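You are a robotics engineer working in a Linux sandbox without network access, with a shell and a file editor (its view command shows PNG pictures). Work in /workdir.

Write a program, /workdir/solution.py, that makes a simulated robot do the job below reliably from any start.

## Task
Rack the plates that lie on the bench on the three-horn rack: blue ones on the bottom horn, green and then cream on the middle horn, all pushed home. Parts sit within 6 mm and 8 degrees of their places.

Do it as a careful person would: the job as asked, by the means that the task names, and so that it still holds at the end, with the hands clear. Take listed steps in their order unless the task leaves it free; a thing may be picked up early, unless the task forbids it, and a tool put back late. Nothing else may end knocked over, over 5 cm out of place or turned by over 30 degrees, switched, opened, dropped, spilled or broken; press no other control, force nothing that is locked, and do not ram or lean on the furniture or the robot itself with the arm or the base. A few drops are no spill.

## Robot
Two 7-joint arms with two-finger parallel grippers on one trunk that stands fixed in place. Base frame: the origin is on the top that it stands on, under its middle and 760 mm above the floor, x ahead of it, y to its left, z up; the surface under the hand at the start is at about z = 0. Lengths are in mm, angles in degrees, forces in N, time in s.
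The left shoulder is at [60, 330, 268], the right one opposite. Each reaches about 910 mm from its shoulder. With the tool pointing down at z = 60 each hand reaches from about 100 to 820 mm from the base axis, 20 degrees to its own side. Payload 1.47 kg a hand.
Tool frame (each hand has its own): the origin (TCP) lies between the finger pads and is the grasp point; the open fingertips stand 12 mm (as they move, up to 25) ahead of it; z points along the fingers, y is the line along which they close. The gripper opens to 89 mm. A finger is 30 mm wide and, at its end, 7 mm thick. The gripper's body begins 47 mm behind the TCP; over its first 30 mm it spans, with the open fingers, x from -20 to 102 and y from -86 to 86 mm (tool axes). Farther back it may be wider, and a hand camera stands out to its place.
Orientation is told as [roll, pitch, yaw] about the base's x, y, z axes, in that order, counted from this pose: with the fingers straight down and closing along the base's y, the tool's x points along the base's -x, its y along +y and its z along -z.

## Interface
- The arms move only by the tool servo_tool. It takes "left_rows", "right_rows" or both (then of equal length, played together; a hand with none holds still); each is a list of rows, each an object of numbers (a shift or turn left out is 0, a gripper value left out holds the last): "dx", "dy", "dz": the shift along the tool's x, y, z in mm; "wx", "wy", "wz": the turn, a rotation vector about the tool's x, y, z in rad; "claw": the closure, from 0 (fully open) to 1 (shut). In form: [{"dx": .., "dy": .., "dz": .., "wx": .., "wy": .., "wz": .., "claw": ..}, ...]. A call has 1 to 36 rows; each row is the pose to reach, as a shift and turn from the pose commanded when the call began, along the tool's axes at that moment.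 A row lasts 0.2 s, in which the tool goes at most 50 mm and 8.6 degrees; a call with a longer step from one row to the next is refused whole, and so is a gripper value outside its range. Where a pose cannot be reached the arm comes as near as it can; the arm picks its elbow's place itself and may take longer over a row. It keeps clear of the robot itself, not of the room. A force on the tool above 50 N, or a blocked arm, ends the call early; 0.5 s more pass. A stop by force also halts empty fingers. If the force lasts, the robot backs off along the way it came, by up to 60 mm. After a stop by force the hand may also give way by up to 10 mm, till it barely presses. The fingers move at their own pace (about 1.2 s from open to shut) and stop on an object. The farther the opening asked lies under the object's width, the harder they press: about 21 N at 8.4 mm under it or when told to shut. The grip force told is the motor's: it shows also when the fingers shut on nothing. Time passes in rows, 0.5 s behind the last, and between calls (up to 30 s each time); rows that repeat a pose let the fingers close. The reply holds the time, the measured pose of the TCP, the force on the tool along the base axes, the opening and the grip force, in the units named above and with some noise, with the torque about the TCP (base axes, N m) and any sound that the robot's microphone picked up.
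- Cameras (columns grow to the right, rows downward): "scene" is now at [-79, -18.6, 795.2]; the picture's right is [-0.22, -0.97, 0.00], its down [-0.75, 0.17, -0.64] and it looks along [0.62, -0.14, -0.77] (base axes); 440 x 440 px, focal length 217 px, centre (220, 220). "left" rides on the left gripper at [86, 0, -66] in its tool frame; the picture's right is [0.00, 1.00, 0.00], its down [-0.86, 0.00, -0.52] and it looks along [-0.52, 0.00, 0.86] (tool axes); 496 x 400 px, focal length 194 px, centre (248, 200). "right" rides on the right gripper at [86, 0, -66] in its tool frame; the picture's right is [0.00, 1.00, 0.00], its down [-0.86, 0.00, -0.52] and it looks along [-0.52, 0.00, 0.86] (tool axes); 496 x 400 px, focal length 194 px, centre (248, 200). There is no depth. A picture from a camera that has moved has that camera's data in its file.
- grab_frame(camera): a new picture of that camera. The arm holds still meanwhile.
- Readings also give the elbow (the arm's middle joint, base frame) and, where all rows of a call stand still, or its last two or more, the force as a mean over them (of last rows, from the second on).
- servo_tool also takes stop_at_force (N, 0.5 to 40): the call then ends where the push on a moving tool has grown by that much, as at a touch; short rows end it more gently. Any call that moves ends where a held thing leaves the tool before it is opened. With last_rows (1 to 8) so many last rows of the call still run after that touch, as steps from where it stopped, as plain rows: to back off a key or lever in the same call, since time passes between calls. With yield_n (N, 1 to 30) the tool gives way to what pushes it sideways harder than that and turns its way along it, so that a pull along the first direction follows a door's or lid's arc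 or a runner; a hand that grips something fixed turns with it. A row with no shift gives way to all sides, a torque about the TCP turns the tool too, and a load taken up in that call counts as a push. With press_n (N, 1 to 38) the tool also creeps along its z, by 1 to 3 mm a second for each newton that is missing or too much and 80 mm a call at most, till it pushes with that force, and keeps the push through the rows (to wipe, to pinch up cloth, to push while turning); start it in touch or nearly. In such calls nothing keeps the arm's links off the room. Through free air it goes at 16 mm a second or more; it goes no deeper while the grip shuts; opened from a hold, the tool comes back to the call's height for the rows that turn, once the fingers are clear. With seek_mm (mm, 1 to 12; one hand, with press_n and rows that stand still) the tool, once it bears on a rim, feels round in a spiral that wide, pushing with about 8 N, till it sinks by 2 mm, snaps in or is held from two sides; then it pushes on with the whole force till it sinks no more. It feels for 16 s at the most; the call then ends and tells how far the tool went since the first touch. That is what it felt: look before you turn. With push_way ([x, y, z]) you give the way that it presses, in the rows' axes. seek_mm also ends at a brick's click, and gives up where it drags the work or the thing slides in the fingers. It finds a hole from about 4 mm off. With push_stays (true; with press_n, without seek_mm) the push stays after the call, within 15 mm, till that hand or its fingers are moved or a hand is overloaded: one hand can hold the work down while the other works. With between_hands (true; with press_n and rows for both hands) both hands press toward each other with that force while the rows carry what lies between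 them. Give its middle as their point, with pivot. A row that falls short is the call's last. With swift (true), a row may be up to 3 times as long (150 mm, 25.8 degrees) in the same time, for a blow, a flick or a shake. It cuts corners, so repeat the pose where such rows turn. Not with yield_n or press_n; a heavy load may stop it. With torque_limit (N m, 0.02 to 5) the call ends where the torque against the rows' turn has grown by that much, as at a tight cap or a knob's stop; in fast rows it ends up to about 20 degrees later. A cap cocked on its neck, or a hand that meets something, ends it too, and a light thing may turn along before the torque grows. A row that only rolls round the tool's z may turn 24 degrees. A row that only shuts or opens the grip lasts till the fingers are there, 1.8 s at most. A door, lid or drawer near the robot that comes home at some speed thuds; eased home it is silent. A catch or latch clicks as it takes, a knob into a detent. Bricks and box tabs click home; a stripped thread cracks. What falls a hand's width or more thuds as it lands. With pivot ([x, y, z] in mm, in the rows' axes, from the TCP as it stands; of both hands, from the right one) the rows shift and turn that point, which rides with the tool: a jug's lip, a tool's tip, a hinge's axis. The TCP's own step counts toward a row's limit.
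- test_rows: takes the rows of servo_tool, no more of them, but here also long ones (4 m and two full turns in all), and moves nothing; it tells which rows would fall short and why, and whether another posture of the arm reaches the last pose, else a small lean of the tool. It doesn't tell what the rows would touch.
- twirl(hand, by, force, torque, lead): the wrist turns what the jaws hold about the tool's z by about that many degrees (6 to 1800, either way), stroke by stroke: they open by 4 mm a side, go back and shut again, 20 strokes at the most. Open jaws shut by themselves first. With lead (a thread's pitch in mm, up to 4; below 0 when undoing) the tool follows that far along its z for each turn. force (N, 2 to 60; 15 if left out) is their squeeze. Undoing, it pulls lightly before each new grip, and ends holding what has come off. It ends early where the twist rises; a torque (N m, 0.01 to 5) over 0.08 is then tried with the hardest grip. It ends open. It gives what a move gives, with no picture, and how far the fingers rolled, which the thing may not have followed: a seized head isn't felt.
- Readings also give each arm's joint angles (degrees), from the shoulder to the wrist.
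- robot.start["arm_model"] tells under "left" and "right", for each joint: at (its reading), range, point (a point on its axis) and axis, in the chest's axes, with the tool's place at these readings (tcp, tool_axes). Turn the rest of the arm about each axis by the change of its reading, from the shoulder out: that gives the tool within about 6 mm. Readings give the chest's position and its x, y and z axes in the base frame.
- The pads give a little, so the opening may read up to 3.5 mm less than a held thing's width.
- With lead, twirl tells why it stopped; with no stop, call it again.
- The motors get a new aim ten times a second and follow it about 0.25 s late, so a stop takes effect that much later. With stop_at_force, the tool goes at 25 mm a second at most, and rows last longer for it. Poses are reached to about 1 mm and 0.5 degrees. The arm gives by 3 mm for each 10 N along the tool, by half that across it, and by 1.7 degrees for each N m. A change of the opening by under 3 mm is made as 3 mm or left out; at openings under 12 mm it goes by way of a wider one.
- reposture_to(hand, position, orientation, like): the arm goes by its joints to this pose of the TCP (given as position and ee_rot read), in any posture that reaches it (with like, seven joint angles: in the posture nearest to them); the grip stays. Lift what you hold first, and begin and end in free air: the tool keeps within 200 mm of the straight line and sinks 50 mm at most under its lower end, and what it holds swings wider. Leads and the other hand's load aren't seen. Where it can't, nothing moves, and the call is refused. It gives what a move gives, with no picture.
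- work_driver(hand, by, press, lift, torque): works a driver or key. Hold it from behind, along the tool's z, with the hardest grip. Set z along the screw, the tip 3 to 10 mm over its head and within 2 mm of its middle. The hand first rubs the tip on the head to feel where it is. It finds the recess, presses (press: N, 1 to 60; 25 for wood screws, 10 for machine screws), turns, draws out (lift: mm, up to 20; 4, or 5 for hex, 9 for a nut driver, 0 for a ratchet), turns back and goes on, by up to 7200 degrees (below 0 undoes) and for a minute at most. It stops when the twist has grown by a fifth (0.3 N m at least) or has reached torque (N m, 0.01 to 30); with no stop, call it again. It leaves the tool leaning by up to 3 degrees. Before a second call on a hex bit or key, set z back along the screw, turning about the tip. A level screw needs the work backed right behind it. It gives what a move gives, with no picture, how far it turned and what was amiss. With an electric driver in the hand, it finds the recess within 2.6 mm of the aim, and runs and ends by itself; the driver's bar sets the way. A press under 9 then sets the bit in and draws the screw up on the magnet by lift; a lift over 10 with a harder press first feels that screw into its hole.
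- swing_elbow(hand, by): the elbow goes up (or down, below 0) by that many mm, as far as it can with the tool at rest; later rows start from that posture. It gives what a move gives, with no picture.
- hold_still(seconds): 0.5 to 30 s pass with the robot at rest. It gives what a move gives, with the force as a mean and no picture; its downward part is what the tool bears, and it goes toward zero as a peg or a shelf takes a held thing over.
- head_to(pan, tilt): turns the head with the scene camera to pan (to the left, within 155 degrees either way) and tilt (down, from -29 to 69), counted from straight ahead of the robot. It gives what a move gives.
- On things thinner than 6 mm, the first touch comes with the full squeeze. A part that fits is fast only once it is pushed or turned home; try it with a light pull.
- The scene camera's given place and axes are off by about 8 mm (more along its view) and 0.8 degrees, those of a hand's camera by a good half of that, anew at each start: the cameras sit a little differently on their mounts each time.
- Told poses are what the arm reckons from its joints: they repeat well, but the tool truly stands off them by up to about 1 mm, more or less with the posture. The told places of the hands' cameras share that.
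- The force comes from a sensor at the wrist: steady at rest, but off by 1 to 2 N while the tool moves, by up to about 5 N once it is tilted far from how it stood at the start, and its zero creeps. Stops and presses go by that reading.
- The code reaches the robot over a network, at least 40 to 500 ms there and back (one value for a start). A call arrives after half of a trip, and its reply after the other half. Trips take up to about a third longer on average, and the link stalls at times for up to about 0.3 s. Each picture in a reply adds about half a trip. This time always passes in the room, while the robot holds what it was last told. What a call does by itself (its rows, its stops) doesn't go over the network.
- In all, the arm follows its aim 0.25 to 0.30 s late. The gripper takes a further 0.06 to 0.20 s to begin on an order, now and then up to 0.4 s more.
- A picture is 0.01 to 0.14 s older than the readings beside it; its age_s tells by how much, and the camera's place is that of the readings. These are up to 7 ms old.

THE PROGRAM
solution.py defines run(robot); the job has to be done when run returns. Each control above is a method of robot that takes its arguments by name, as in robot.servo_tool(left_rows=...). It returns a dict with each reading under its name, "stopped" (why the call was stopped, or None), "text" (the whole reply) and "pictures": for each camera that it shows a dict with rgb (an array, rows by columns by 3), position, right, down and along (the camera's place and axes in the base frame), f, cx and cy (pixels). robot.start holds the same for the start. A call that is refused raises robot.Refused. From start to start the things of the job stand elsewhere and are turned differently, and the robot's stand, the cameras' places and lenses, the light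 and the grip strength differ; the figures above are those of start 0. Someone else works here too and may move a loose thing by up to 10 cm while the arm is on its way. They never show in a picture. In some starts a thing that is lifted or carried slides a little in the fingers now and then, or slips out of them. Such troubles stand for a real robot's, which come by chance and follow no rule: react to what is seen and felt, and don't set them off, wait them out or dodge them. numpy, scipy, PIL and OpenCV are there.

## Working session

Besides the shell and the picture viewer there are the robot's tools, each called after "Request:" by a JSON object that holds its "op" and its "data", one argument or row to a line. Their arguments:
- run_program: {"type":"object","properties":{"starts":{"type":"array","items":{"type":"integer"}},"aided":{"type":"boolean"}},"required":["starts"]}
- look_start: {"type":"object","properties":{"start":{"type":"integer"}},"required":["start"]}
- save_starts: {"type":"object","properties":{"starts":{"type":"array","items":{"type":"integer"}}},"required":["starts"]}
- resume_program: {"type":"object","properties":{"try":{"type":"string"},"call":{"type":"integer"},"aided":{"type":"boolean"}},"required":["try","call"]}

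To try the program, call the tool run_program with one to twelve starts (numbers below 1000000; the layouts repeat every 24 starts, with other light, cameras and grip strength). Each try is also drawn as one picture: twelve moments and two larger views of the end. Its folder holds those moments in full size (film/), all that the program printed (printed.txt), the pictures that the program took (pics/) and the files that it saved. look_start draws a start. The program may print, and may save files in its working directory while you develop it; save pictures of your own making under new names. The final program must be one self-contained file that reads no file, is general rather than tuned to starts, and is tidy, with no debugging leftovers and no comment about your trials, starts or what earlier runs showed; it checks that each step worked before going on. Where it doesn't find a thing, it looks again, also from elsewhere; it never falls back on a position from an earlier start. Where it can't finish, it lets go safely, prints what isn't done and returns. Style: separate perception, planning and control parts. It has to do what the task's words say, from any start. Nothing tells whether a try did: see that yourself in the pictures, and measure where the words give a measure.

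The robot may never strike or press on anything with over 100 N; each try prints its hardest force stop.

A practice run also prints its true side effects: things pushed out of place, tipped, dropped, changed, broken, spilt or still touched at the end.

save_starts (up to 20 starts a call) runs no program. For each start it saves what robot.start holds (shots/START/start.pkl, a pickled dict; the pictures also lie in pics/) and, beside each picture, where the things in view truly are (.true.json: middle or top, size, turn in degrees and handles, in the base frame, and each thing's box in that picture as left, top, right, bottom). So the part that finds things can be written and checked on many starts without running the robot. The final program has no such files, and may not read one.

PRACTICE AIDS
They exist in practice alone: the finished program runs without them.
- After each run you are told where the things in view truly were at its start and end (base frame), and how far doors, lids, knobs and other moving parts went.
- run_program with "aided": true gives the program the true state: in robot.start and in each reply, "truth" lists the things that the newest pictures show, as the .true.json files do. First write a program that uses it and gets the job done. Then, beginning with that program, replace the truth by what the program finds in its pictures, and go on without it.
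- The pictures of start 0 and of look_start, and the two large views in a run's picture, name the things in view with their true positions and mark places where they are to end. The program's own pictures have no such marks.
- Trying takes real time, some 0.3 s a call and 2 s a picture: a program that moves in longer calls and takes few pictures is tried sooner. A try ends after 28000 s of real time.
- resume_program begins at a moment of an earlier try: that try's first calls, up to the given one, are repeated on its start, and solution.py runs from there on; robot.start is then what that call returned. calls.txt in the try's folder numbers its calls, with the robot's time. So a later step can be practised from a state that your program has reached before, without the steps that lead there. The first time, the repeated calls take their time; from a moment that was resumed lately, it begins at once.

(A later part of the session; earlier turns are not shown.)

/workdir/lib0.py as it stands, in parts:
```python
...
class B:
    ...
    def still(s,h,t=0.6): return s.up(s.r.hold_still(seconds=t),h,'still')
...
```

View /workdir/pics/a.png

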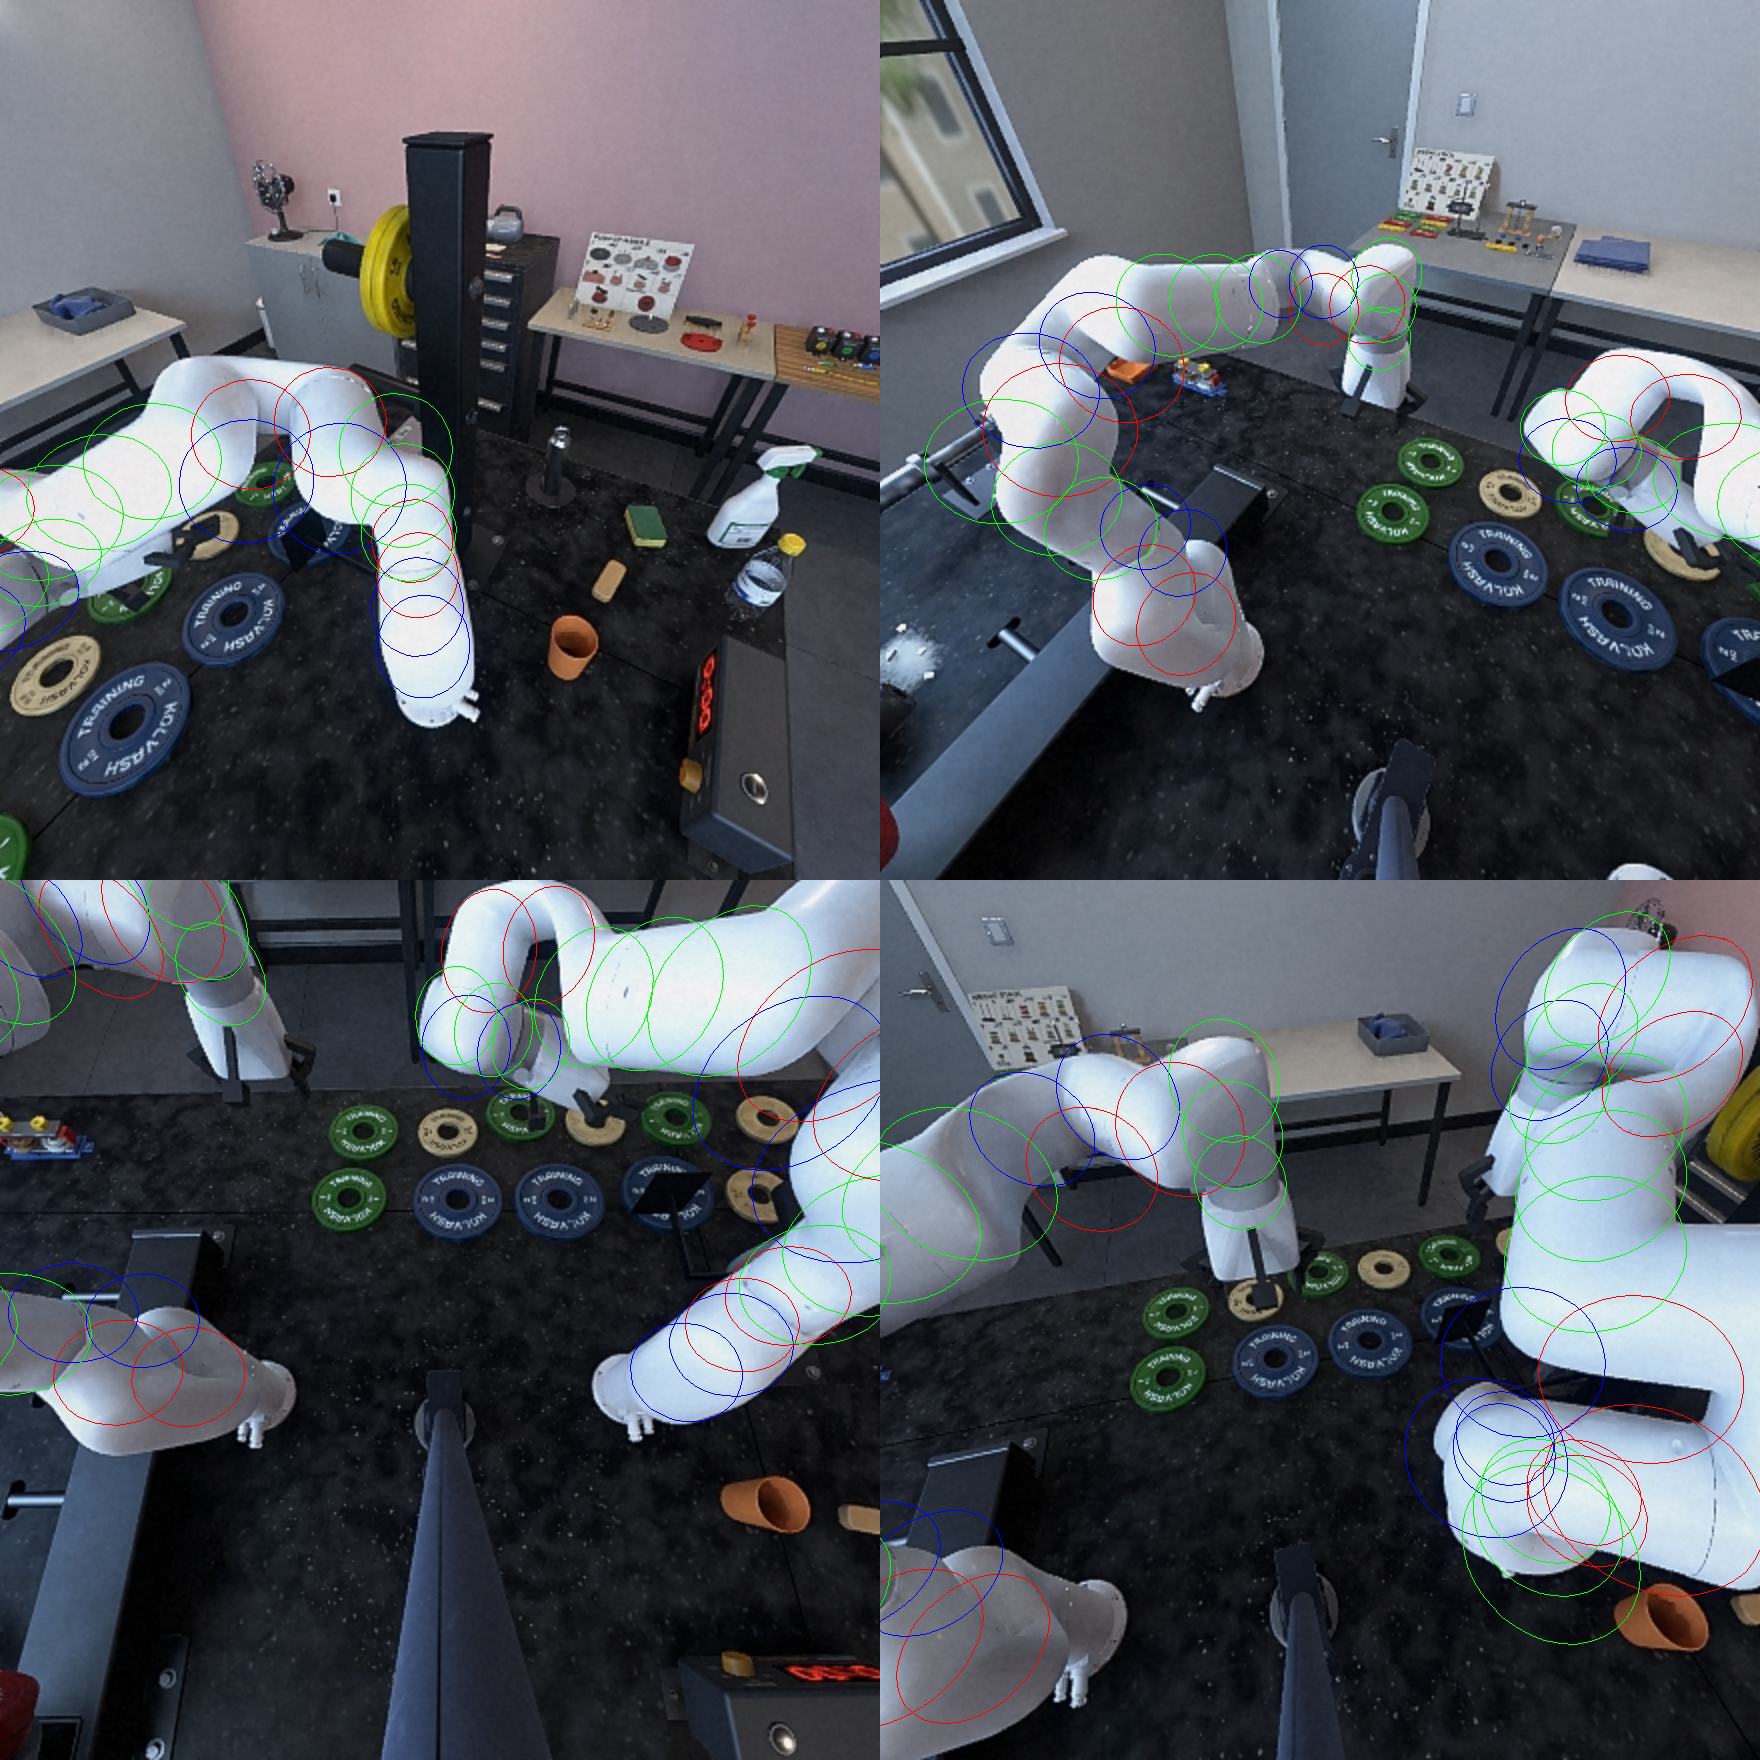

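```bash
cd /workdir; cat > src/a_base.py <<'E'
"""Rack the weight plates: blue on the bottom horn, green and then cream on the middle horn.

A plate that lies flat is lifted with one finger in its hole and one on its rim. The left hand
stands it upright, the right hand takes it over by its faces, threads it on the horn and pushes
it home with a finger on either side of the horn. Lengths are in mm, forces in N.
"""
from dataclasses import dataclass

import cv2
import numpy as np
from scipy.ndimage import map_coordinates
from scipy.optimize import least_squares
from scipy.spatial.transform import Rotation

# ======================================================================================
# The parts and small geometry helpers
# ======================================================================================


@dataclass(frozen=True)
class Kind:
    """One size of plate."""
    name: str
    radius: float
    thickness: float
    weight: float
    horn: str
    pinch: float        # how far from its middle the faces are pinched


BLUE = Kind("blue", 95.0, 19.0, 19.6, "bottom", 74.0)
GREEN = Kind("green", 80.0, 15.0, 9.8, "middle", 60.0)
CREAM = Kind("cream", 67.5, 12.5, 4.9, "middle", 54.0)
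KINDS = (BLUE, GREEN, CREAM)        # in racking order

HOLE_RADIUS = 25.5
PAD_IN_HOLE = 20.9                  # from the hole's middle to a finger pad that lies against its wall
FULL_OPENING = 89.0

X, Y, Z = np.eye(3)
TOOL_DOWN = np.diag([-1.0, 1.0, -1.0])


def unit(v):
    v = np.asarray(v, float)
    return v / np.linalg.norm(v, axis=-1, keepdims=True)


def turn(axis, degrees):
    return Rotation.from_rotvec(unit(axis) * np.radians(degrees)).as_matrix()


def level(degrees):
    """The level unit vector with this bearing."""
    return turn(Z, degrees) @ X


def tool_axes(z, y):
    """Tool orientation with the fingers along z, closing along y."""
    z = unit(z)
    y = unit(y - z * (y @ z))
    return np.column_stack([np.cross(y, z), y, z])


def fingertip(opening):
    """How far the fingertips stand ahead of the TCP."""
    return float(np.interp(opening, [0, 20, 40, 62, 75, 89], [25.0, 25.0, 23.8, 20.6, 17.2, 12.0]))


@dataclass(frozen=True)
class Pose:
    p: np.ndarray
    R: np.ndarray

    def moved(self, shift):
        return Pose(self.p + shift, self.R)

    def back(self, distance):
        return self.moved(-distance * self.R[:, 2])

    def point(self, local):
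        return self.p + self.R @ np.asarray(local, float)

    def towards(self, other, share):
        twist = Rotation.from_matrix(self.R.T @ other.R).as_rotvec()
        return Pose(self.p + share * (other.p - self.p), self.R @ Rotation.from_rotvec(share * twist).as_matrix())

    def angle_to(self, other):
        return np.degrees(Rotation.from_matrix(self.R.T @ other.R).magnitude())


def sweep(way, step, angle):
    """The poses along a chain of poses, without its first, at most step and angle apart."""
    poses = []
    for a, b in zip(way, way[1:]):
        count = max(1, int(np.ceil(max(np.linalg.norm(b.p - a.p) / step, a.angle_to(b) / angle))))
        poses += [a.towards(b, (k + 1) / count) for k in range(count)]
    return poses


@dataclass
class Plate:
    """A plate that lies on the bench; xy is its middle."""
    kind: Kind
    xy: np.ndarray

    def at(self, z):
        return np.array([*self.xy, z])


@dataclass
class Horn:
    tip: np.ndarray
    axis: np.ndarray        # from the post to the tip
    seat: float             # how far behind the tip the next plate's back comes to rest

    RADIUS = 24.0
    LENGTH = 160.0

    def at(self, depth):
        return self.tip - depth * self.axis

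    @property
    def left(self):
        return unit(np.cross(Z, self.axis))

    @property
    def up(self):
        return np.cross(self.axis, self.left)


@dataclass
class Rack:
    """The rack's frame lies on the bench under the horn tips, with x along the horns."""
    frame: Pose
    horns: dict

    TIP_HEIGHT = {"bottom": 155.0, "middle": 394.0, "top": 610.0}
    SEAT = {"bottom": 132.0, "middle": 158.0, "top": 121.0}
    RISE = 3.0

    @classmethod
    def at(cls, x, y, yaw):
        frame = Pose(np.array([x, y, 0.0]), turn(Z, yaw))
        axis = frame.R @ turn(Y, -cls.RISE) @ X
        return cls(frame, {name: Horn(frame.point([0, 0, z]), axis, cls.SEAT[name])
                           for name, z in cls.TIP_HEIGHT.items()})


class Setback(Exception):
    """A step did not work out."""


E
cat > src/c_plan.py <<'E'
# ======================================================================================
# Planning: arm postures and free ways
# ======================================================================================


class Arm:
    """Kinematics of one arm and a hull of balls round it. Works on many postures at once."""

    def __init__(self, start, hand):
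        model = start["arm_model"][hand]
        chest = Pose(np.array(start["chest position"]), np.array(start["chest axes"]).T)
        self.at = np.array(model["at"])
        self.low, self.high = np.array(model["range"]).T
        self.points = np.array([chest.point(p) for p in model["point"]])
        self.axes = unit(np.array(model["axis"]) @ chest.R.T)
        self.tool = Pose(chest.point(model["tcp"]), chest.R @ np.array(model["tool_axes"]).T)
        self.cross = np.array([np.cross(np.eye(3), axis) for axis in self.axes])
        self.shoulder = self.points[0]
        self.link_balls = self._link_balls()

    def _link_balls(self):
        """Rows of (link, x, y, z, radius); the joint housings stand out along their axes."""
        shoulder, elbow, wrist, flange = self.points[[1, 3, 5, 6]]
        upper = unit(self.points[2] - shoulder)
        fore = self.axes[4] * np.sign(self.axes[4] @ (wrist - elbow))
        bend = (elbow + wrist - 260 * fore) / 2
        a2, a4, a6, z = self.axes[1], self.axes[3], self.axes[5], self.tool.R[:, 2]
        balls = [(1, shoulder + 75 * a2, 56), (1, shoulder + 80 * upper + 70 * a2, 50),
                 (1, shoulder + 145 * upper + 30 * a2, 56), (1, shoulder + 200 * upper, 52),
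                 (2, (shoulder + 230 * upper + elbow) / 2, 55), (2, elbow, 55),
                 (3, elbow + 80 * a4, 54), (3, bend + 70 * a4, 50), (3, wrist - 230 * fore + 20 * a4, 54),
                 (3, wrist - 180 * fore, 47), (4, wrist - 125 * fore + 20 * a6, 48),
                 (4, wrist - 65 * fore + 68 * a6, 38), (4, wrist + 70 * a6, 42), (5, wrist, 46),
                 (5, flange - 97 * z, 48), (5, flange - 50 * z, 46), (5, flange, 45)]
        return np.array([[link, *centre, radius] for link, centre, radius in balls])

    @staticmethod
    def hand_balls(opening):
        """Rows of (x, y, z, radius) in the tool frame: body, camera, knuckles and fingers."""
        side = opening / 2
        balls = [(0, 0, -120, 44), (45, 0, -78, 28), (84, 0, -66, 26)]
        for s in (-1, 1):
            balls += [(0, 20 * s, -85, 38), (0, s * (side * 0.6 + 38), -58, 22), (0, s * (side + 10), -28, 18),
                      (0, s * (side + 3), fingertip(opening) - 13, 15)]
        return np.array(balls, float)

    def _links(self, q):
        """Each link's turn and shift from its place in the model."""
        angle = np.radians(np.atleast_2d(q) - self.at)[:, :, None, None]
        own = np.eye(3) + np.sin(angle) * self.cross + (1 - np.cos(angle)) * (self.cross @ self.cross)
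        own_shift = self.points - np.einsum("njab,jb->nja", own, self.points)
        R, t = own.copy(), own_shift.copy()
        for j in range(1, 7):
            t[:, j] = t[:, j - 1] + np.einsum("nab,nb->na", R[:, j - 1], own_shift[:, j])
            R[:, j] = R[:, j - 1] @ own[:, j]
        return R, t

    def pose(self, q):
        R, t = self._links(q)
        return Pose(R[0, 6] @ self.tool.p + t[0, 6], R[0, 6] @ self.tool.R)

    def balls(self, q, hand):
        """Middles, radii and links of the arm's balls and of the given balls in the tool frame."""
        R, t = self._links(q)
        link = np.r_[self.link_balls[:, 0], np.full(len(hand), 6)].astype(int)
        centres = np.vstack([self.link_balls[:, 1:4], self.tool.p + hand[:, :3] @ self.tool.R.T])
        radii = np.r_[self.link_balls[:, 4], hand[:, 3]]
        return np.einsum("nmab,mb->nma", R[:, link], centres) + t[:, link], radii, link

    def step(self, q, goal):
        """The least joint motion toward the goal; also the error before it and the Jacobian."""
        R, t = self._links(q)
        tcp = R[:, 6] @ self.tool.p + t[:, 6]
        axes = np.einsum("njab,jb->nja", R, self.axes)
        arms = tcp[:, None] - np.einsum("njab,jb->nja", R, self.points) - t
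        J = np.concatenate([np.cross(axes, arms) / 300, axes], axis=2).transpose(0, 2, 1)
        twist = Rotation.from_matrix(goal.R @ (R[:, 6] @ self.tool.R).transpose(0, 2, 1)).as_rotvec()
        error = np.c_[(goal.p - tcp) / 300, twist]
        Jt = J.transpose(0, 2, 1)
        change = (Jt @ np.linalg.solve(J @ Jt + 1e-3 * np.eye(6), error[:, :, None]))[:, :, 0]
        change /= np.maximum(1, np.abs(change).max(axis=1, keepdims=True) / 0.35)
        return np.clip(q + np.degrees(change), self.low, self.high), np.linalg.norm(error, axis=1), J

    def postures(self, goal, seeds):
        """The different postures for this pose that the seeds lead to."""
        q = seeds
        for _ in range(40):
            q, error, _ = self.step(q, goal)
        q = q[error < 1e-3]
        return q[np.unique(np.round(q / 7), axis=0, return_index=True)[1]]

    def follow(self, q, poses):
        """The postures through which the servo takes the arm, and how much ease each start leaves.

        Ease is the least room to a joint's limit or a singular posture, in about degrees."""
        trail, ease = [], np.full(len(q), np.inf)
        for pose in poses:
            for _ in range(3):
                q, error, J = self.step(q, pose)
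            room = np.minimum(q - self.low, self.high - q).min(axis=1)
            nimble = 150 * np.linalg.svd(J, compute_uv=False)[:, -1]
            ease = np.minimum(ease, np.where(error < 4e-3, np.minimum(room, nimble), -1))
            trail.append(q)
        return np.stack(trail, axis=1), ease


class Room:
    """What the arms must keep clear of, as boxes and cylinders."""

    def __init__(self):
        self.boxes, self.cylinders = [], []
        base = Pose(np.zeros(3), np.eye(3))
        self.add_box(base, (-90, -40, 0), (45, 40, 860))                # the head's mast
        self.add_box(base, (-900, 420, 0), (900, 1200, 230))            # things on the bench, left and right
        self.add_box(base, (-900, -1200, 0), (120, -470, 260))
        self.add_box(base, (-900, -1200, 0), (560, -800, 40))

    def add_box(self, frame, low, high):
        low, high = np.array(low, float), np.array(high, float)
        self.boxes.append((frame.point((low + high) / 2), frame.R, (high - low) / 2))

    def add_cylinder(self, a, b, radius):
        self.cylinders.append(((a + b) / 2, unit(b - a), np.linalg.norm(b - a) / 2, radius))

    def add_rack(self, rack, spare=0.0):
        """The post, the sign on its bracket and the horns with their plates."""
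        for low, high in (((-260, -42, 0), (-172, 42, 800)), ((-32, 173, 120), (-22, 267, 234)),
                          ((-200, 208, 155), (-25, 224, 190)), ((-205, 0, 155), (-185, 224, 190))):
            self.add_box(rack.frame, np.array(low) - spare, np.array(high) + spare)
        for name, radius in (("bottom", 116), ("middle", 81), ("top", 89)):
            horn = rack.horns[name]
            self.add_cylinder(horn.at(-spare), horn.at(Horn.LENGTH + 15), Horn.RADIUS + spare)
            self.add_cylinder(horn.at(horn.seat - spare), horn.at(Horn.LENGTH + 15), radius + spare)

    def distance(self, points):
        nearest = np.full(points.shape[:-1], np.inf)
        for centre, R, half in self.boxes:
            out = np.abs((points - centre) @ R) - half
            nearest = np.minimum(nearest, np.linalg.norm(np.maximum(out, 0), axis=-1) + np.minimum(out.max(-1), 0))
        for centre, axis, half, radius in self.cylinders:
            along = (points - centre) @ axis
            across = np.linalg.norm(points - centre - along[..., None] * axis, axis=-1) - radius
            along = np.abs(along) - half
            nearest = np.minimum(nearest, np.hypot(np.maximum(along, 0), np.maximum(across, 0))
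                                 + np.minimum(np.maximum(along, across), 0))
        return nearest


class Planner:
    """Plans for one arm while the other stands still."""

    PLATE_TOPS = 20.0
    MARGIN = 14.0
    EASE = 14.0

    def __init__(self, arm, room, other, other_q, opening, rng):
        self.arm, self.room, self.rng = arm, room, rng
        self.hand = Arm.hand_balls(opening)
        centres, radii, _ = other.balls(other_q, Arm.hand_balls(FULL_OPENING))
        columns = [a.shoulder - Z * drop for a in (arm, other) for drop in (0, 70, 140, 210)]
        self.fixed = np.vstack([centres[0], columns]), np.r_[radii, [60] * len(columns)]

    def clearance(self, q, with_hand=True):
        """Least distance to the room, the other arm and the arm itself, for each posture."""
        centres, radii, link = self.arm.balls(q, self.hand if with_hand else self.hand[:1])
        gaps = np.minimum(self.room.distance(centres), centres[..., 2] - self.PLATE_TOPS) - radii
        outer, inner, fore = link >= 3, link <= 2, link == 3

        def between(chosen, others, other_radii):
            apart = np.linalg.norm(centres[:, chosen, None] - others, axis=-1)
            return (apart - radii[chosen, None] - other_radii).min(axis=(1, 2))

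        return np.min([gaps.min(axis=1), between(outer, *self.fixed),
                       between(inner, self.fixed[0][:-8], self.fixed[1][:-8]),
                       between(link >= 5, centres[:, None, inner], radii[inner]),
                       between(link == 6, centres[:, None, fore], radii[fore]) + 10], axis=0)

    def rate(self, q, way):
        """Clearance of the links and ease when the servo follows the way from each of these postures."""
        trail, ease = self.arm.follow(q, [way[0]] + sweep(way, 35, 9))
        clear = self.clearance(trail.reshape(-1, 7), with_hand=False).reshape(len(q), -1).min(axis=1)
        return clear, ease, trail

    def postures_for(self, way, now, tries=90):
        """Postures at the way's first pose from which the servo can follow it: (cost, posture), best first."""
        seeds = np.vstack([now, now + self.rng.normal(0, 35, (tries // 2, 7)),
                           self.rng.uniform(self.arm.low, self.arm.high, (tries, 7))])
        q = self.arm.postures(way[0], np.clip(seeds, self.arm.low, self.arm.high))
        if len(q):
            q = q[self.clearance(q) > self.MARGIN]
        if not len(q):
            return []
        clear, ease, _ = self.rate(q, way)
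        cost = (np.linalg.norm(q - now, axis=1) / 8 + 1.5 * np.maximum(0, 50 - clear)
                + 2.0 * np.maximum(0, 30 - ease))
        return [(cost[i], q[i]) for i in np.argsort(cost) if clear[i] > self.MARGIN and ease[i] > self.EASE]

    def route(self, start, goal):
        """Postures from start to goal between which the joints can move straight, or None."""
        ends = np.array([start, goal])
        need = np.minimum(self.clearance(ends) - 2, 2 * self.MARGIN)

        def free(a, b):
            q = np.linspace(a, b, int(np.abs(b - a).max() / 2.0) + 2)
            from_ends = np.abs(q[:, None] - ends).max(axis=2)
            wanted = np.minimum((need + 0.6 * np.maximum(0, from_ends - 4)).min(axis=1), 2 * self.MARGIN)
            return bool((self.clearance(q) > wanted).all())

        if free(start, goal):
            return [start, goal]
        path = self._connect(start, goal, free)
        if path is None:
            return None
        for _ in range(3):
            path = [q for a, b in zip(path, path[1:]) for q in (a, (a + b) / 2)] + [goal]
            short, at = [start], 0
            while at < len(path) - 1:
                at = next((k for k in range(len(path) - 1, at + 1, -1) if free(path[at], path[k])), at + 1)
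                short.append(path[at])
            path = short
        return path

    def _connect(self, start, goal, free):
        """Grows a tree of postures from either end until the two meet."""
        trees = [([start], [None]), ([goal], [None])]
        low = np.maximum(np.minimum(start, goal) - 70, self.arm.low + 8)
        high = np.minimum(np.maximum(start, goal) + 70, self.arm.high - 8)

        def grow(tree, target):
            nodes, parents = tree
            near = int(np.argmin(np.linalg.norm(np.array(nodes) - target, axis=1)))
            reach = np.linalg.norm(target - nodes[near])
            new = nodes[near] + (target - nodes[near]) * min(1.0, 35 / max(reach, 1e-6))
            if not free(nodes[near], new):
                return False
            nodes.append(new)
            parents.append(near)
            return True

        def branch(tree):
            at, path = len(tree[0]) - 1, []
            while at is not None:
                path.append(tree[0][at])
                at = tree[1][at]
            return path

        for attempt in range(1500):
            mine, other = trees[attempt % 2], trees[1 - attempt % 2]
            if grow(mine, self.rng.uniform(low, high)):
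                while grow(other, mine[0][-1]):
                    if np.allclose(other[0][-1], mine[0][-1]):
                        return branch(trees[0])[::-1] + branch(trees[1])[1:]
        return None


E
cat > /tmp/t1.py <<'E'
import pickle,time,sys
exec(open('src/a_base.py').read()+open('src/c_plan.py').read())
np.set_printoptions(precision=0,suppress=True,linewidth=200)
st=pickle.load(open('shots/0/start.pkl','rb'))
L,Rr=Arm(st,'left'),Arm(st,'right'); rng=np.random.default_rng(0)
qL=np.array([36.3, -17.0, -21.6, 121.2, -6.3, 74.8, -162.8]); qR=np.array(st['right_joint angles'])
def pinch(kind,c,normal,phi,camtop,delta=5):
    left=unit(np.cross(Z,normal)); up=np.cross(normal,left)
    z=-np.sin(np.radians(phi))*left-np.cos(np.radians(phi))*up
    return Pose(c+kind.pinch*(np.cos(np.radians(delta))*up+np.sin(np.radians(delta))*left),tool_axes(z,-normal if camtop else normal))
def push(h,depth,phi,theta=45):
    u=-np.sin(np.radians(phi))*h.left-np.cos(np.radians(phi))*h.up
    z=-h.axis*np.cos(np.radians(theta))+u*np.sin(np.radians(theta)); x=-h.axis*np.sin(np.radians(theta))-u*np.cos(np.radians(theta))
    R=np.column_stack([x,np.cross(z,x),z])
    return Pose(h.at(depth)-10*u-R@[15,0,21],R)
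for rx in (326,376,426):
  rack=Rack.at(rx,-600,0); room=Room(); room.add_rack(rack)
  P=Planner(Rr,room,L,qL,30,rng)
  for kind in (BLUE,CREAM):
    h=rack.horns[kind.horn]
    for camtop in (0,1):
      for yaw in (0,45,90):
        way=[pinch(kind,np.array([470,-130,230.]),level(yaw),45,camtop).back(90),pinch(kind,np.array([470,-130,230.]),level(yaw),45,camtop),pinch(kind,np.array([rx+130,-430,max(h.tip[2],230)]),h.axis,45,camtop),pinch(kind,h.at(-70),h.axis,45,camtop),pinch(kind,h.at(40),h.axis,45,camtop),pinch(kind,h.at(40),h.axis,45,camtop).back(70)]
        t=time.time(); c=P.postures_for(way,qR,200)
        if c:
            cl,ea,tr=P.rate(c[0][1][None],way); print(rx,kind.name,camtop,yaw,len(c),round(c[0][0]),c[0][1],tr[0,-1],cl,ea,round(time.time()-t,1))
        else: print(rx,kind.name,camtop,yaw,'none')
    for phi in (0,20,45,70):
        way=[push(h,-40,phi),push(h,h.seat-12,phi)]
        c=P.postures_for(way,qR,200)
        if c:
            cl,ea,tr=P.rate(c[0][1][None],way); print(rx,kind.name,'push',phi,len(c),round(c[0][0]),c[0][1],tr[0,-1],cl,ea)
        else: print(rx,kind.name,'push',phi,'none')
E
python3 /tmp/t1.py
```

```text
326 blue 0 0 11 69 [ 44.  32.  10.  56. -38. 126. -49.] [  0. -56. -12. 161. -57.  74. -79.] [41.] [17.] 0.2
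326 blue 0 45 7 58 [ 18.  -9.  36. 111. -39.  85. -75.] [-14. -55.  -3. 162. -50.  65. -85.] [50.] [16.] 0.2
326 blue 0 90 12 51 [ 72. -15. -12. 120. 131. -59.  80.] [ 39. -25. -35. 146. 117. -75. 128.] [53.] [20.] 0.2
326 blue 1 0 14 56 [ 53.  32.  -6.  57. -31. 123. 127.] [ 12. -58. -19. 160. -62.  82. 105.] [41.] [18.] 0.2
326 blue 1 45 15 41 [ 18.  -9.  36. 111. -39.  85. 105.] [-14. -55.  -2. 162. -50.  65.  95.] [50.] [16.] 0.2
326 blue 1 90 20 47 [ 37. -43.   5. 146. -35.  46.  59.] [-12. -55.  -4. 162. -51.  66.  96.] [50.] [17.] 0.2
326 blue push 0 15 65 [ 28.  70. -89.  95.  32. 104. 110.] [ 42.  71. -97. 129.  29.  87.  97.] [22.] [47.]
326 blue push 20 22 49 [ 36.  47. -74. 106.   6.  84. 145.] [ 61.  40. -98. 140.  -2.  68. 143.] [31.] [30.]
326 blue push 45 16 56 [-129.  -85.   89.  112.   27.   82.  143.] [-113.  -86.   89.  147.   31.   67.  135.] [22.] [30.]
326 blue push 70 none
326 cream 0 0 9 57 [ 23.  37.  47.  59. -52. 131. -38.] [ -30.  -48.    8.  126.  -34.   80. -112.] [32.] [31.] 0.2
326 cream 0 45 10 58 [ -4. -13.  55. 115. -35.  79. -77.] [ -28.  -48.    7.  126.  -35.   81. -112.] [32.] [38.] 0.2
326 cream 0 90 7 65 [  42.  -42.    0.  148.  -42.   45. -115.] [   0.  -47.   -5.  124.  -48.   94. -100.] [32.] [32.] 0.2
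326 cream 1 0 13 45 [ 33.  33.  27.  61. -43. 126. 137.] [ -8. -47.  -1. 125. -45.  90.  77.] [32.] [34.] 0.2
326 cream 1 45 21 39 [-23. -25.  67. 116. -23.  73.  94.] [-42. -50.  13. 127. -27.  76.  61.] [32.] [35.] 0.2
326 cream 1 90 16 47 [ 20. -45.  18. 150. -22.  38.  50.] [-33. -49.   9. 127. -32.  79.  66.] [32.] [30.] 0.2
326 cream push 0 none
326 cream push 20 32 68 [-147.  -46.   88.   76.    1.  113.  126.] [-111.  -45.   53.  118.  -11.   95.  119.] [18.] [28.]
326 cream push 45 24 53 [  47.   60. -104.   93.    1.   97.  138.] [  72.   65. -127.  132.   -8.   79.  131.] [31.] [37.]
326 cream push 70 11 61 [-129.  -81.   70.  104.    5.   85.  148.] [-109.  -88.   60.  144.   -0.   66.  142.] [22.] [27.]
376 blue 0 0 13 53 [ 54.  32.  -8.  57. -30. 122. -53.] [ 16. -45. -23. 153. -63.  78. -70.] [41.] [26.] 0.2
376 blue 0 45 8 45 [  7. -11.  45. 112. -37.  84. -76.] [-22. -42.   6. 155. -46.  57. -83.] [49.] [24.] 0.2
376 blue 0 90 10 53 [  30.  -43.   10.  147.  -30.   43. -125.] [-20. -41.   4. 155. -48.  59. -82.] [48.] [24.] 0.2
376 blue 1 0 15 41 [ 50.  32.  -2.  56. -33. 124. 128.] [ 11. -44. -19. 153. -61.  75. 108.] [41.] [26.] 0.2
376 blue 1 45 22 26 [ -1. -13.  52. 112. -35.  82. 102.] [-28. -42.  11. 156. -43.  55.  94.] [50.] [23.] 0.2
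376 blue 1 90 13 33 [ 24. -44.  14. 147. -24.  42.  51.] [-30. -42.  12. 156. -42.  54.  94.] [51.] [23.] 0.2
376 blue push 0 8 62 [ 19.  60. -74.  81.  23. 105. 123.] [ 39.  53. -88. 121.  17.  85. 114.] [22.] [46.]
376 blue push 20 20 52 [ 33.  73. -87.  91.  29.  97. 130.] [ 51.  73. -95. 129.  28.  80. 118.] [31.] [45.]
376 blue push 45 16 53 [-136.  -82.   92.  100.   24.   87.  148.] [-117.  -82.   89.  137.   27.   70.  140.] [28.] [27.]
376 blue push 70 none
376 cream 0 0 8 57 [ 21.  39.  52.  59. -55. 133. -37.] [ -42.  -41.   17.  122.  -28.   75. -114.] [32.] [31.] 0.2
376 cream 0 45 14 58 [ -0. -12.  52. 115. -36.  80. -76.] [ -28.  -39.   10.  121.  -35.   80. -107.] [32.] [40.] 0.2
376 cream 0 90 11 65 [  47.  -42.   -3.  148.  -45.   47. -113.] [  8. -39.  -9. 119. -51.  94. -95.] [32.] [33.] 0.2
376 cream 1 0 12 45 [ 33.  33.  27.  61. -43. 126. 137.] [-11. -38.   1. 120. -43.  86.  79.] [32.] [34.] 0.2
376 cream 1 45 23 39 [-24. -26.  67. 116. -22.  73.  93.] [-48. -43.  21. 122. -24.  73.  63.] [32.] [34.] 0.2
376 cream 1 90 25 47 [ 22. -44.  16. 150. -24.  38.  51.] [-32. -40.  12. 121. -33.  79.  71.] [32.] [30.] 0.3
376 cream push 0 none
376 cream push 20 14 75 [ 18.  52. -86.  56.   8. 122. 126.] [  60.   46. -117.  110.   -6.   98.  121.] [18.] [27.]
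376 cream push 45 19 51 [-142.  -55.   87.   78.   -3.  104.  144.] [-107.  -55.   59.  123.  -12.   84.  141.] [25.] [31.]
376 cream push 70 17 51 [-137.  -82.   71.   91.    8.   92.  149.] [-115.  -89.   63.  135.    4.   71.  142.] [30.] [26.]
426 blue 0 0 12 45 [ 35.  34.  27.  55. -45. 129. -45.] [-15. -29.   2. 147. -51.  59. -76.] [41.] [29.] 0.2
426 blue 0 45 12 31 [-13. -17.  61. 112. -30.  80. -82.] [-42. -33.  25. 149. -38.  50. -86.] [50.] [31.] 0.2
426 blue 0 90 7 38 [  18.  -46.   19.  147.  -18.   40. -134.] [-45. -34.  28. 149. -36.  49. -87.] [50.] [31.] 0.2
426 blue 1 0 13 32 [ 36.  34.  24.  55. -44. 129. 134.] [-13. -29.  -0. 147. -52.  60. 105.] [41.] [30.] 0.2
426 blue 1 45 26 12 [-13. -18.  61. 112. -30.  79.  98.] [-43. -33.  26. 149. -37.  50.  94.] [50.] [31.] 0.2
426 blue 1 90 22 19 [ 18. -46.  19. 147. -18.  40.  46.] [-46. -34.  28. 149. -35.  48.  92.] [51.] [31.] 0.2
426 blue push 0 none
426 blue push 20 12 50 [ 24.  68. -77.  76.  23. 101. 139.] [ 47.  63. -89. 120.  20.  80. 129.] [31.] [36.]
426 blue push 45 13 70 [-144.  -83.   92.   85.   25.   94.  151.] [-122.  -84.   90.  126.   27.   75.  142.] [21.] [24.]
426 blue push 70 none
426 cream 0 0 14 57 [ 24.  37.  44.  60. -51. 130. -39.] [ -36.  -31.   18.  115.  -33.   78. -106.] [32.] [32.] 0.2
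426 cream 0 45 9 59 [ 30.  -8.  25. 114. -41.  84. -72.] [ -3. -29.  -4. 113. -46.  88. -96.] [32.] [52.] 0.2
426 cream 0 90 8 65 [  52.  -42.   -7.  147.  -48.   50. -110.] [ 16. -30. -15. 112. -53.  94. -91.] [32.] [33.] 0.2
426 cream 1 0 13 45 [ 31.  33.  30.  60. -44. 126. 138.] [-17. -29.   6. 114. -41.  83.  80.] [32.] [33.] 0.2
426 cream 1 45 19 40 [-19. -21.  65. 116. -27.  75.  97.] [-53. -35.  27. 116. -24.  73.  67.] [32.] [31.] 0.2
426 cream 1 90 15 47 [ 19. -45.  18. 150. -21.  37.  49.] [-41. -32.  21. 115. -30.  76.  72.] [32.] [30.] 0.2
426 cream push 0 none
426 cream push 20 none
426 cream push 45 17 56 [  23.   71. -106.   56.   18.  115.  134.] [  52.   78. -119.  114.   11.   89.  122.] [31.] [29.]
426 cream push 70 11 64 [  33.   84. -111.   74.   13.  100.  148.] [  58.   93. -116.  125.   11.   77.  139.] [31.] [25.]
```

```bash
cd /workdir; cat > src/d_body.py <<'E'
# ======================================================================================
# Control: the robot's motions
# ======================================================================================

OTHER = {"left": "right", "right": "left"}


class Body:
    """The robot's controls in terms of poses, with the latest readings."""

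    ROWS = 36
    HOP = 50.0              # most degrees that a joint turns in one change of posture

    def __init__(self, robot):
        self.robot, self.reading = robot, robot.start
        self.arms = {hand: Arm(robot.start, hand) for hand in OTHER}
        self.room = Room()
        self.rng = np.random.default_rng(0)

    def pose(self, hand):
        R = Rotation.from_euler("xyz", self.reading[f"{hand}_ee_rot"], degrees=True).as_matrix() @ TOOL_DOWN
        return Pose(np.array(self.reading[f"{hand}_position"]), R)

    def joints(self, hand):
        return np.array(self.reading[f"{hand}_joint angles"])

    def opening(self, hand):
        return self.reading[f"{hand}_finger_gap"]

    def force(self, hand):
        return np.array(self.reading[f"{hand}_contact_force"])

    def torque(self, hand):
        """About the TCP, in N mm."""
        return 1000 * np.array(self.reading[f"{hand}_torque"])

    def planner(self, hand):
        other = OTHER[hand]
        return Planner(self.arms[hand], self.room, self.arms[other], self.joints(other), self.opening(hand), self.rng)

    def rest(self, seconds=0.5):
        self.reading = self.robot.hold_still(seconds=seconds)

    def _play(self, hand, rows, **options):
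        """Plays the rows; tells whether they ran to their end."""
        self.reading = self.robot.servo_tool(**{f"{hand}_rows": rows}, **options)
        return not self.reading["stopped"]

    def _rows(self, hand, poses):
        now = self.pose(hand)
        return [dict(zip(("dx", "dy", "dz", "wx", "wy", "wz"),
                         map(float, [*(pose.p - now.p) @ now.R, *Rotation.from_matrix(now.R.T @ pose.R).as_rotvec()])))
                for pose in poses]

    def grip(self, hand, opening):
        """Opens or shuts the fingers to this width; 0 squeezes."""
        return self._play(hand, [{"claw": float(np.clip(1 - opening / FULL_OPENING, 0, 1))}] * 2)

    def glide(self, hand, way, speed=150.0, **options):
        """Takes the tool through these poses with a soft start and stop; tells whether it got there."""
        step = speed * 0.2
        ahead = sweep([self.pose(hand)] + list(way), step / 4, min(8.0, step / 5) / 4)
        while ahead:
            most = 4 * (self.ROWS - 6)
            count = int(np.ceil(len(ahead) / np.ceil(len(ahead) / most)))
            part, ahead = ahead[:count], ahead[count:]
            picks, at = [], 0
            while at < count:
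                at += min(4, len(picks) + 1, max(1, int(np.sqrt(2 * (count - at)))), count - at)
                picks.append(part[at - 1])
            if not self._play(hand, self._rows(hand, picks), **options):
                return False
        return True

    def feel(self, hand, goal, force, speed=15.0):
        """Goes straight toward the pose until something is touched; tells whether that happened."""
        now = self.pose(hand)
        distance = np.linalg.norm(goal.p - now.p)
        poses = sweep([now, goal], max(speed * 0.2, distance / (self.ROWS - 1)), 5.0)
        return not self._play(hand, self._rows(hand, poses), stop_at_force=float(force))

    def repose(self, hand, path):
        """Takes the arm through these postures by its joints."""
        arm = self.arms[hand]
        for a, b in zip(path, path[1:]):
            hops = int(np.ceil(np.abs(b - a).max() / self.HOP))
            for q in np.linspace(a, b, hops + 1)[1:]:
                self._hop(hand, arm, q)

    def _hop(self, hand, arm, q, splits=2):
        pose = arm.pose(q)
        angles = Rotation.from_matrix(pose.R @ TOOL_DOWN).as_euler("xyz", degrees=True)
        try:
            self.reading = self.robot.reposture_to(hand=hand, position=pose.p.tolist(),
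                                                   orientation=angles.tolist(), like=q.tolist())
        except self.robot.Refused as refusal:
            if not splits:
                raise Setback(f"the {hand} arm's way was refused: {refusal}") from refusal
            self._hop(hand, arm, (self.joints(hand) + q) / 2, splits - 1)
            self._hop(hand, arm, q, splits - 1)
        if self.reading["stopped"] or np.abs(self.joints(hand) - q).max() > 12:
            raise Setback(f"the {hand} arm did not reach its posture")

    def approach(self, hand, *ways):
        """Brings the empty hand to the start of the handiest of these ways, in a posture that can follow it."""
        planner, now = self.planner(hand), self.joints(hand)
        options = [(cost, k, q) for k, way in enumerate(ways) for cost, q in planner.postures_for(way, now)[:3]]
        for _, k, q in sorted(options, key=lambda option: option[0])[:5]:
            path = planner.route(now, q)
            if path is not None:
                self.repose(hand, path)
                return k
        raise Setback(f"no free way for the {hand} arm")


E
cat > src/dbg.py <<'E'
np.set_printoptions(precision=1,suppress=True,linewidth=220)
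class Spy:
    """development only: logs each call"""
    def __init__(s,robot,quiet=False):
        s.r=robot; s.start=robot.start; s.Refused=robot.Refused; s.n=0; s.truth=robot.start.get('truth'); s.quiet=quiet
    def __getattr__(s,name):
        f=getattr(s.r,name)
        def call(**kw):
            try: r=f(**kw)
            except s.Refused as e:
                print('  REFUSED',name,e); raise
            s.n+=1
            if r.get('truth'): s.truth=r['truth']
            hs=[h for h in('left','right') if kw.get('hand')==h or h+'_rows' in kw] or (['left','right'] if name=='hold_still' else [])
            opt={k:v for k,v in kw.items() if k in('stop_at_force','press_n','yield_n','camera')}
            if not hs: print(f'  #{s.n} {name} {opt}')
            for k in hs:
                print(f"  #{s.n} {name[:5]}{len(kw.get(k+'_rows',[])) or ''} {k[0]} t{r['time_s']} p{r[k+'_position']} e{np.round(r[k+'_ee_rot'],1).tolist()} F{r[k+'_contact_force']} T{r[k+'_torque']} g{r[k+'_finger_gap']}/{r[k+'_grip_force']} q{np.round(r[k+'_joint angles']).astype(int).tolist()} {opt or ''} {'STOP' if r['stopped'] else ''}".replace(', ',','))
            extra=[l for l in r['text'].split('\n') if 'joints allow' not in l and l!='taken' and 'changed by as much as was asked' not in l and not l.startswith(('left_','right_','chest','head','time_s','truth'))]
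            if extra: print('     !',extra)
            return r
        return call
    def near(s,p):
        x=min(s.truth,key=lambda x:np.linalg.norm(np.array(x['centre'])-p)); print('   truth',x['name'][:8],x['centre'],'tilt',x['tilt'],'yaw',x['yaw']); return x
E
cat > e3.py <<'E'
def ring_grip(kind,xy,bearing,z,flip=1):
    out=level(bearing)
    return Pose(np.array([*xy,z])+out*(kind.radius+PAD_IN_HOLE)/2,tool_axes(-Z,flip*out))
def pinch(kind,c,normal,phi=45,camtop=False,delta=5):
    left=unit(np.cross(Z,normal)); up=np.cross(normal,left)
    z=-np.sin(np.radians(phi))*left-np.cos(np.radians(phi))*up
    return Pose(c+kind.pinch*(np.cos(np.radians(delta))*up+np.sin(np.radians(delta))*left),tool_axes(z,-normal if camtop else normal))
def push(h,depth,phi,theta=45):
    u=-np.sin(np.radians(phi))*h.left-np.cos(np.radians(phi))*h.up
    z=-h.axis*np.cos(np.radians(theta))+u*np.sin(np.radians(theta)); x=-h.axis*np.sin(np.radians(theta))-u*np.cos(np.radians(theta))
    R=np.column_stack([x,np.cross(z,x),z])
    return Pose(h.at(depth)-10*u-R@[15,0,21],R)
def run(robot):
    robot=Spy(robot); b=Body(robot)
    rack=Rack.at(376,-600,0); b.room.add_rack(rack)
    b.approach('right',[Pose(np.array([400,-350,350.]),TOOL_DOWN)]*2)
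    for kind,xy in [(BLUE,(465,-37)),(CREAM,(657,-22))]:
        C=np.array([440,-80,220.]); n=Y
        w=kind.radius-PAD_IN_HOLE; zg=fingertip(w)+1.5; mid=(kind.radius+PAD_IN_HOLE)/2
        ways=[]
        for bear in (135,):
          for flip in (1,-1):
            g=ring_grip(kind,xy,bear,zg,flip)
            off=Pose(C-Z*mid+n*(zg-kind.thickness/2),tool_axes(-n,-flip*Z))
            ways.append([g.moved(Z*130),g,g.moved(Z*90),off,off.back(90)])
        b.grip('left',min(89,w+16))
        way=ways[b.approach('left',*ways)]
        b.glide('left',[way[1].moved(Z*25)]); b.feel('left',way[1],5); b.grip('left',0)
        b.glide('left',[way[2]],80); b.glide('left',[way[3]],100)
        robot.grab_frame(camera='left'); robot.near(C)
        h=rack.horns[kind.horn]
        take=pinch(kind,C,n)
        rw=[take.back(110),take,pinch(kind,np.array([500,-400,max(h.tip[2],230)]),h.axis),pinch(kind,h.at(-70),h.axis),pinch(kind,h.at(40),h.axis),pinch(kind,h.at(40),h.axis).back(70)]
        b.grip('right',50)
        b.approach('right',rw)
        robot.grab_frame(camera='right');robot.grab_frame(camera='left')
        b.glide('right',[take],80)
        robot.grab_frame(camera='right');robot.grab_frame(camera='scene')
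        b.grip('right',0); b.rest(); b.grip('left',min(89,w+14)); b.rest()
        b.glide('left',[way[4]],60); b.rest(2)
        robot.grab_frame(camera='left'); robot.near(C)
        robot.grab_frame(camera='right')
        b.glide('left',[way[4].moved([-100,150,100])])
        b.glide('right',rw[2:4],120); b.rest()
        robot.grab_frame(camera='right'); robot.near(h.tip)
        b.glide('right',[pinch(kind,h.at(-20),h.axis)],60)
        hit=b.feel('right',pinch(kind,h.at(30),h.axis),6,10); b.rest()
        robot.grab_frame(camera='right'); robot.near(h.tip)
        if hit: return
        b.grip('right',kind.thickness+16); b.glide('right',[b.pose('right').back(70)],60)
        robot.grab_frame(camera='right'); robot.near(h.tip)
        b.grip('right',62)
        pw=[[push(h,-25,phi),push(h,h.seat-kind.thickness,phi)] for phi in (25,45,60)]
        k=b.approach('right',*pw)
        robot.grab_frame(camera='right')
        for f in (12,25):
            b.feel('right',pw[k][1].moved(-8*h.axis),f,25); b.rest()
            print('depth',(pw[k][1].p-b.pose('right').p)@h.axis)
            robot.grab_frame(camera='right'); robot.near(h.at(100))
        b.glide('right',[pw[k][0]])
        h.seat-=kind.thickness
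        b.approach('right',[Pose(np.array([400,-350,350.]),TOOL_DOWN)]*2)
E
cat src/a_base.py src/c_plan.py src/d_body.py src/dbg.py e3.py > solution.py
```

```text
(no output)
```

Request:
{"op": "run_program", "data": {
  "starts": [0],
  "aided": true
}}

```text
start 0: the program crashed; ended at 3 s after 2 calls; force stops 0; side effects: none; picture: runs/007_start0/film.png
truly, at the start (base frame, mm): two-kilo weight plate middle [465.0, -37.0, 10.0], turned 87.0 degrees; two-kilo weight plate middle [475.0, -482.0, 10.0], turned 87.0 degrees; two-kilo weight plate middle [460.0, -251.0, 10.0], turned 90.0 degrees; one-kilo weight plate middle [478.0, 193.0, 8.0], turned 88.0 degrees; one-kilo weight plate middle [661.0, 170.0, 8.0], turned 87.0 degrees; one-kilo weight plate middle [705.0, -191.0, 8.0], turned 94.0 degrees; one-kilo weight plate middle [682.0, -543.0, 8.0], turned 99.0 degrees; half-kilo weight plate middle [468.0, -677.0, 6.0], turned 87.0 degrees; half-kilo weight plate middle [657.0, -22.0, 6.0], turned 91.0 degrees; half-kilo weight plate middle [680.0, -360.0, 6.0], turned 90.0 degrees; half-kilo weight plate middle [676.0, -754.0, 6.0], turned 107.0 degrees; one-and-a-half-kilo weight plate middle [248.0, -600.0, 601.0], turned 95.0 degrees; one-and-a-half-kilo weight plate middle [229.0, -600.0, 600.0], turned 92.0 degrees; five-kilo weight plate middle [233.0, -600.0, 145.0], turned 92.0 degrees
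truly, at the end (base frame, mm): two-kilo weight plate middle [465.0, -37.0, 10.0], turned 87.0 degrees; two-kilo weight plate middle [475.0, -482.0, 10.0], turned 87.0 degrees; two-kilo weight plate middle [460.0, -251.0, 10.0], turned 90.0 degrees; one-kilo weight plate middle [478.0, 193.0, 8.0], turned 88.0 degrees; one-kilo weight plate middle [661.0, 170.0, 8.0], turned 87.0 degrees; one-kilo weight plate middle [705.0, -191.0, 8.0], turned 94.0 degrees; one-kilo weight plate middle [682.0, -543.0, 8.0], turned 99.0 degrees; half-kilo weight plate middle [468.0, -677.0, 6.0], turned 87.0 degrees; half-kilo weight plate middle [657.0, -22.0, 6.0], turned 91.0 degrees; half-kilo weight plate middle [680.0, -360.0, 6.0], turned 90.0 degrees; half-kilo weight plate middle [676.0, -754.0, 6.0], turned 107.0 degrees; five-kilo weight plate middle [233.0, -600.0, 145.0], turned 92.0 degrees; one-and-a-half-kilo weight plate middle [248.0, -600.0, 601.0], turned 95.0 degrees; one-and-a-half-kilo weight plate middle [229.0, -600.0, 600.0], turned 92.0 degrees
  #1 repos r t1.3 p[399.6,-349.5,349.7] e[0.0,0.2,0.0] F[0.0,-0.1,0.0] T[0.02,-0.01,0.0] g88.9/0.0 q[-49,-33,33,122,17,88,159]  
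  #2 servo2 l t2.4 p[319.5,-27.6,389.5] e[0.0,0.0,0.0] F[0.1,0.1,0.0] T[-0.01,0.01,0.0] g88.9/0.1 q[52,-6,2,97,0,89,-126]  
Traceback (most recent call last):
  File "solution.py", line 574, in run
    way=ways[b.approach('left',*ways)]
             ~~~~~~~~~~^^^^^^^^^^^^^^
  File "solution.py", line 521, in approach
    raise Setback(f"no free way for the {hand} arm")
<run_path>.Setback: no free way for the left arm
```

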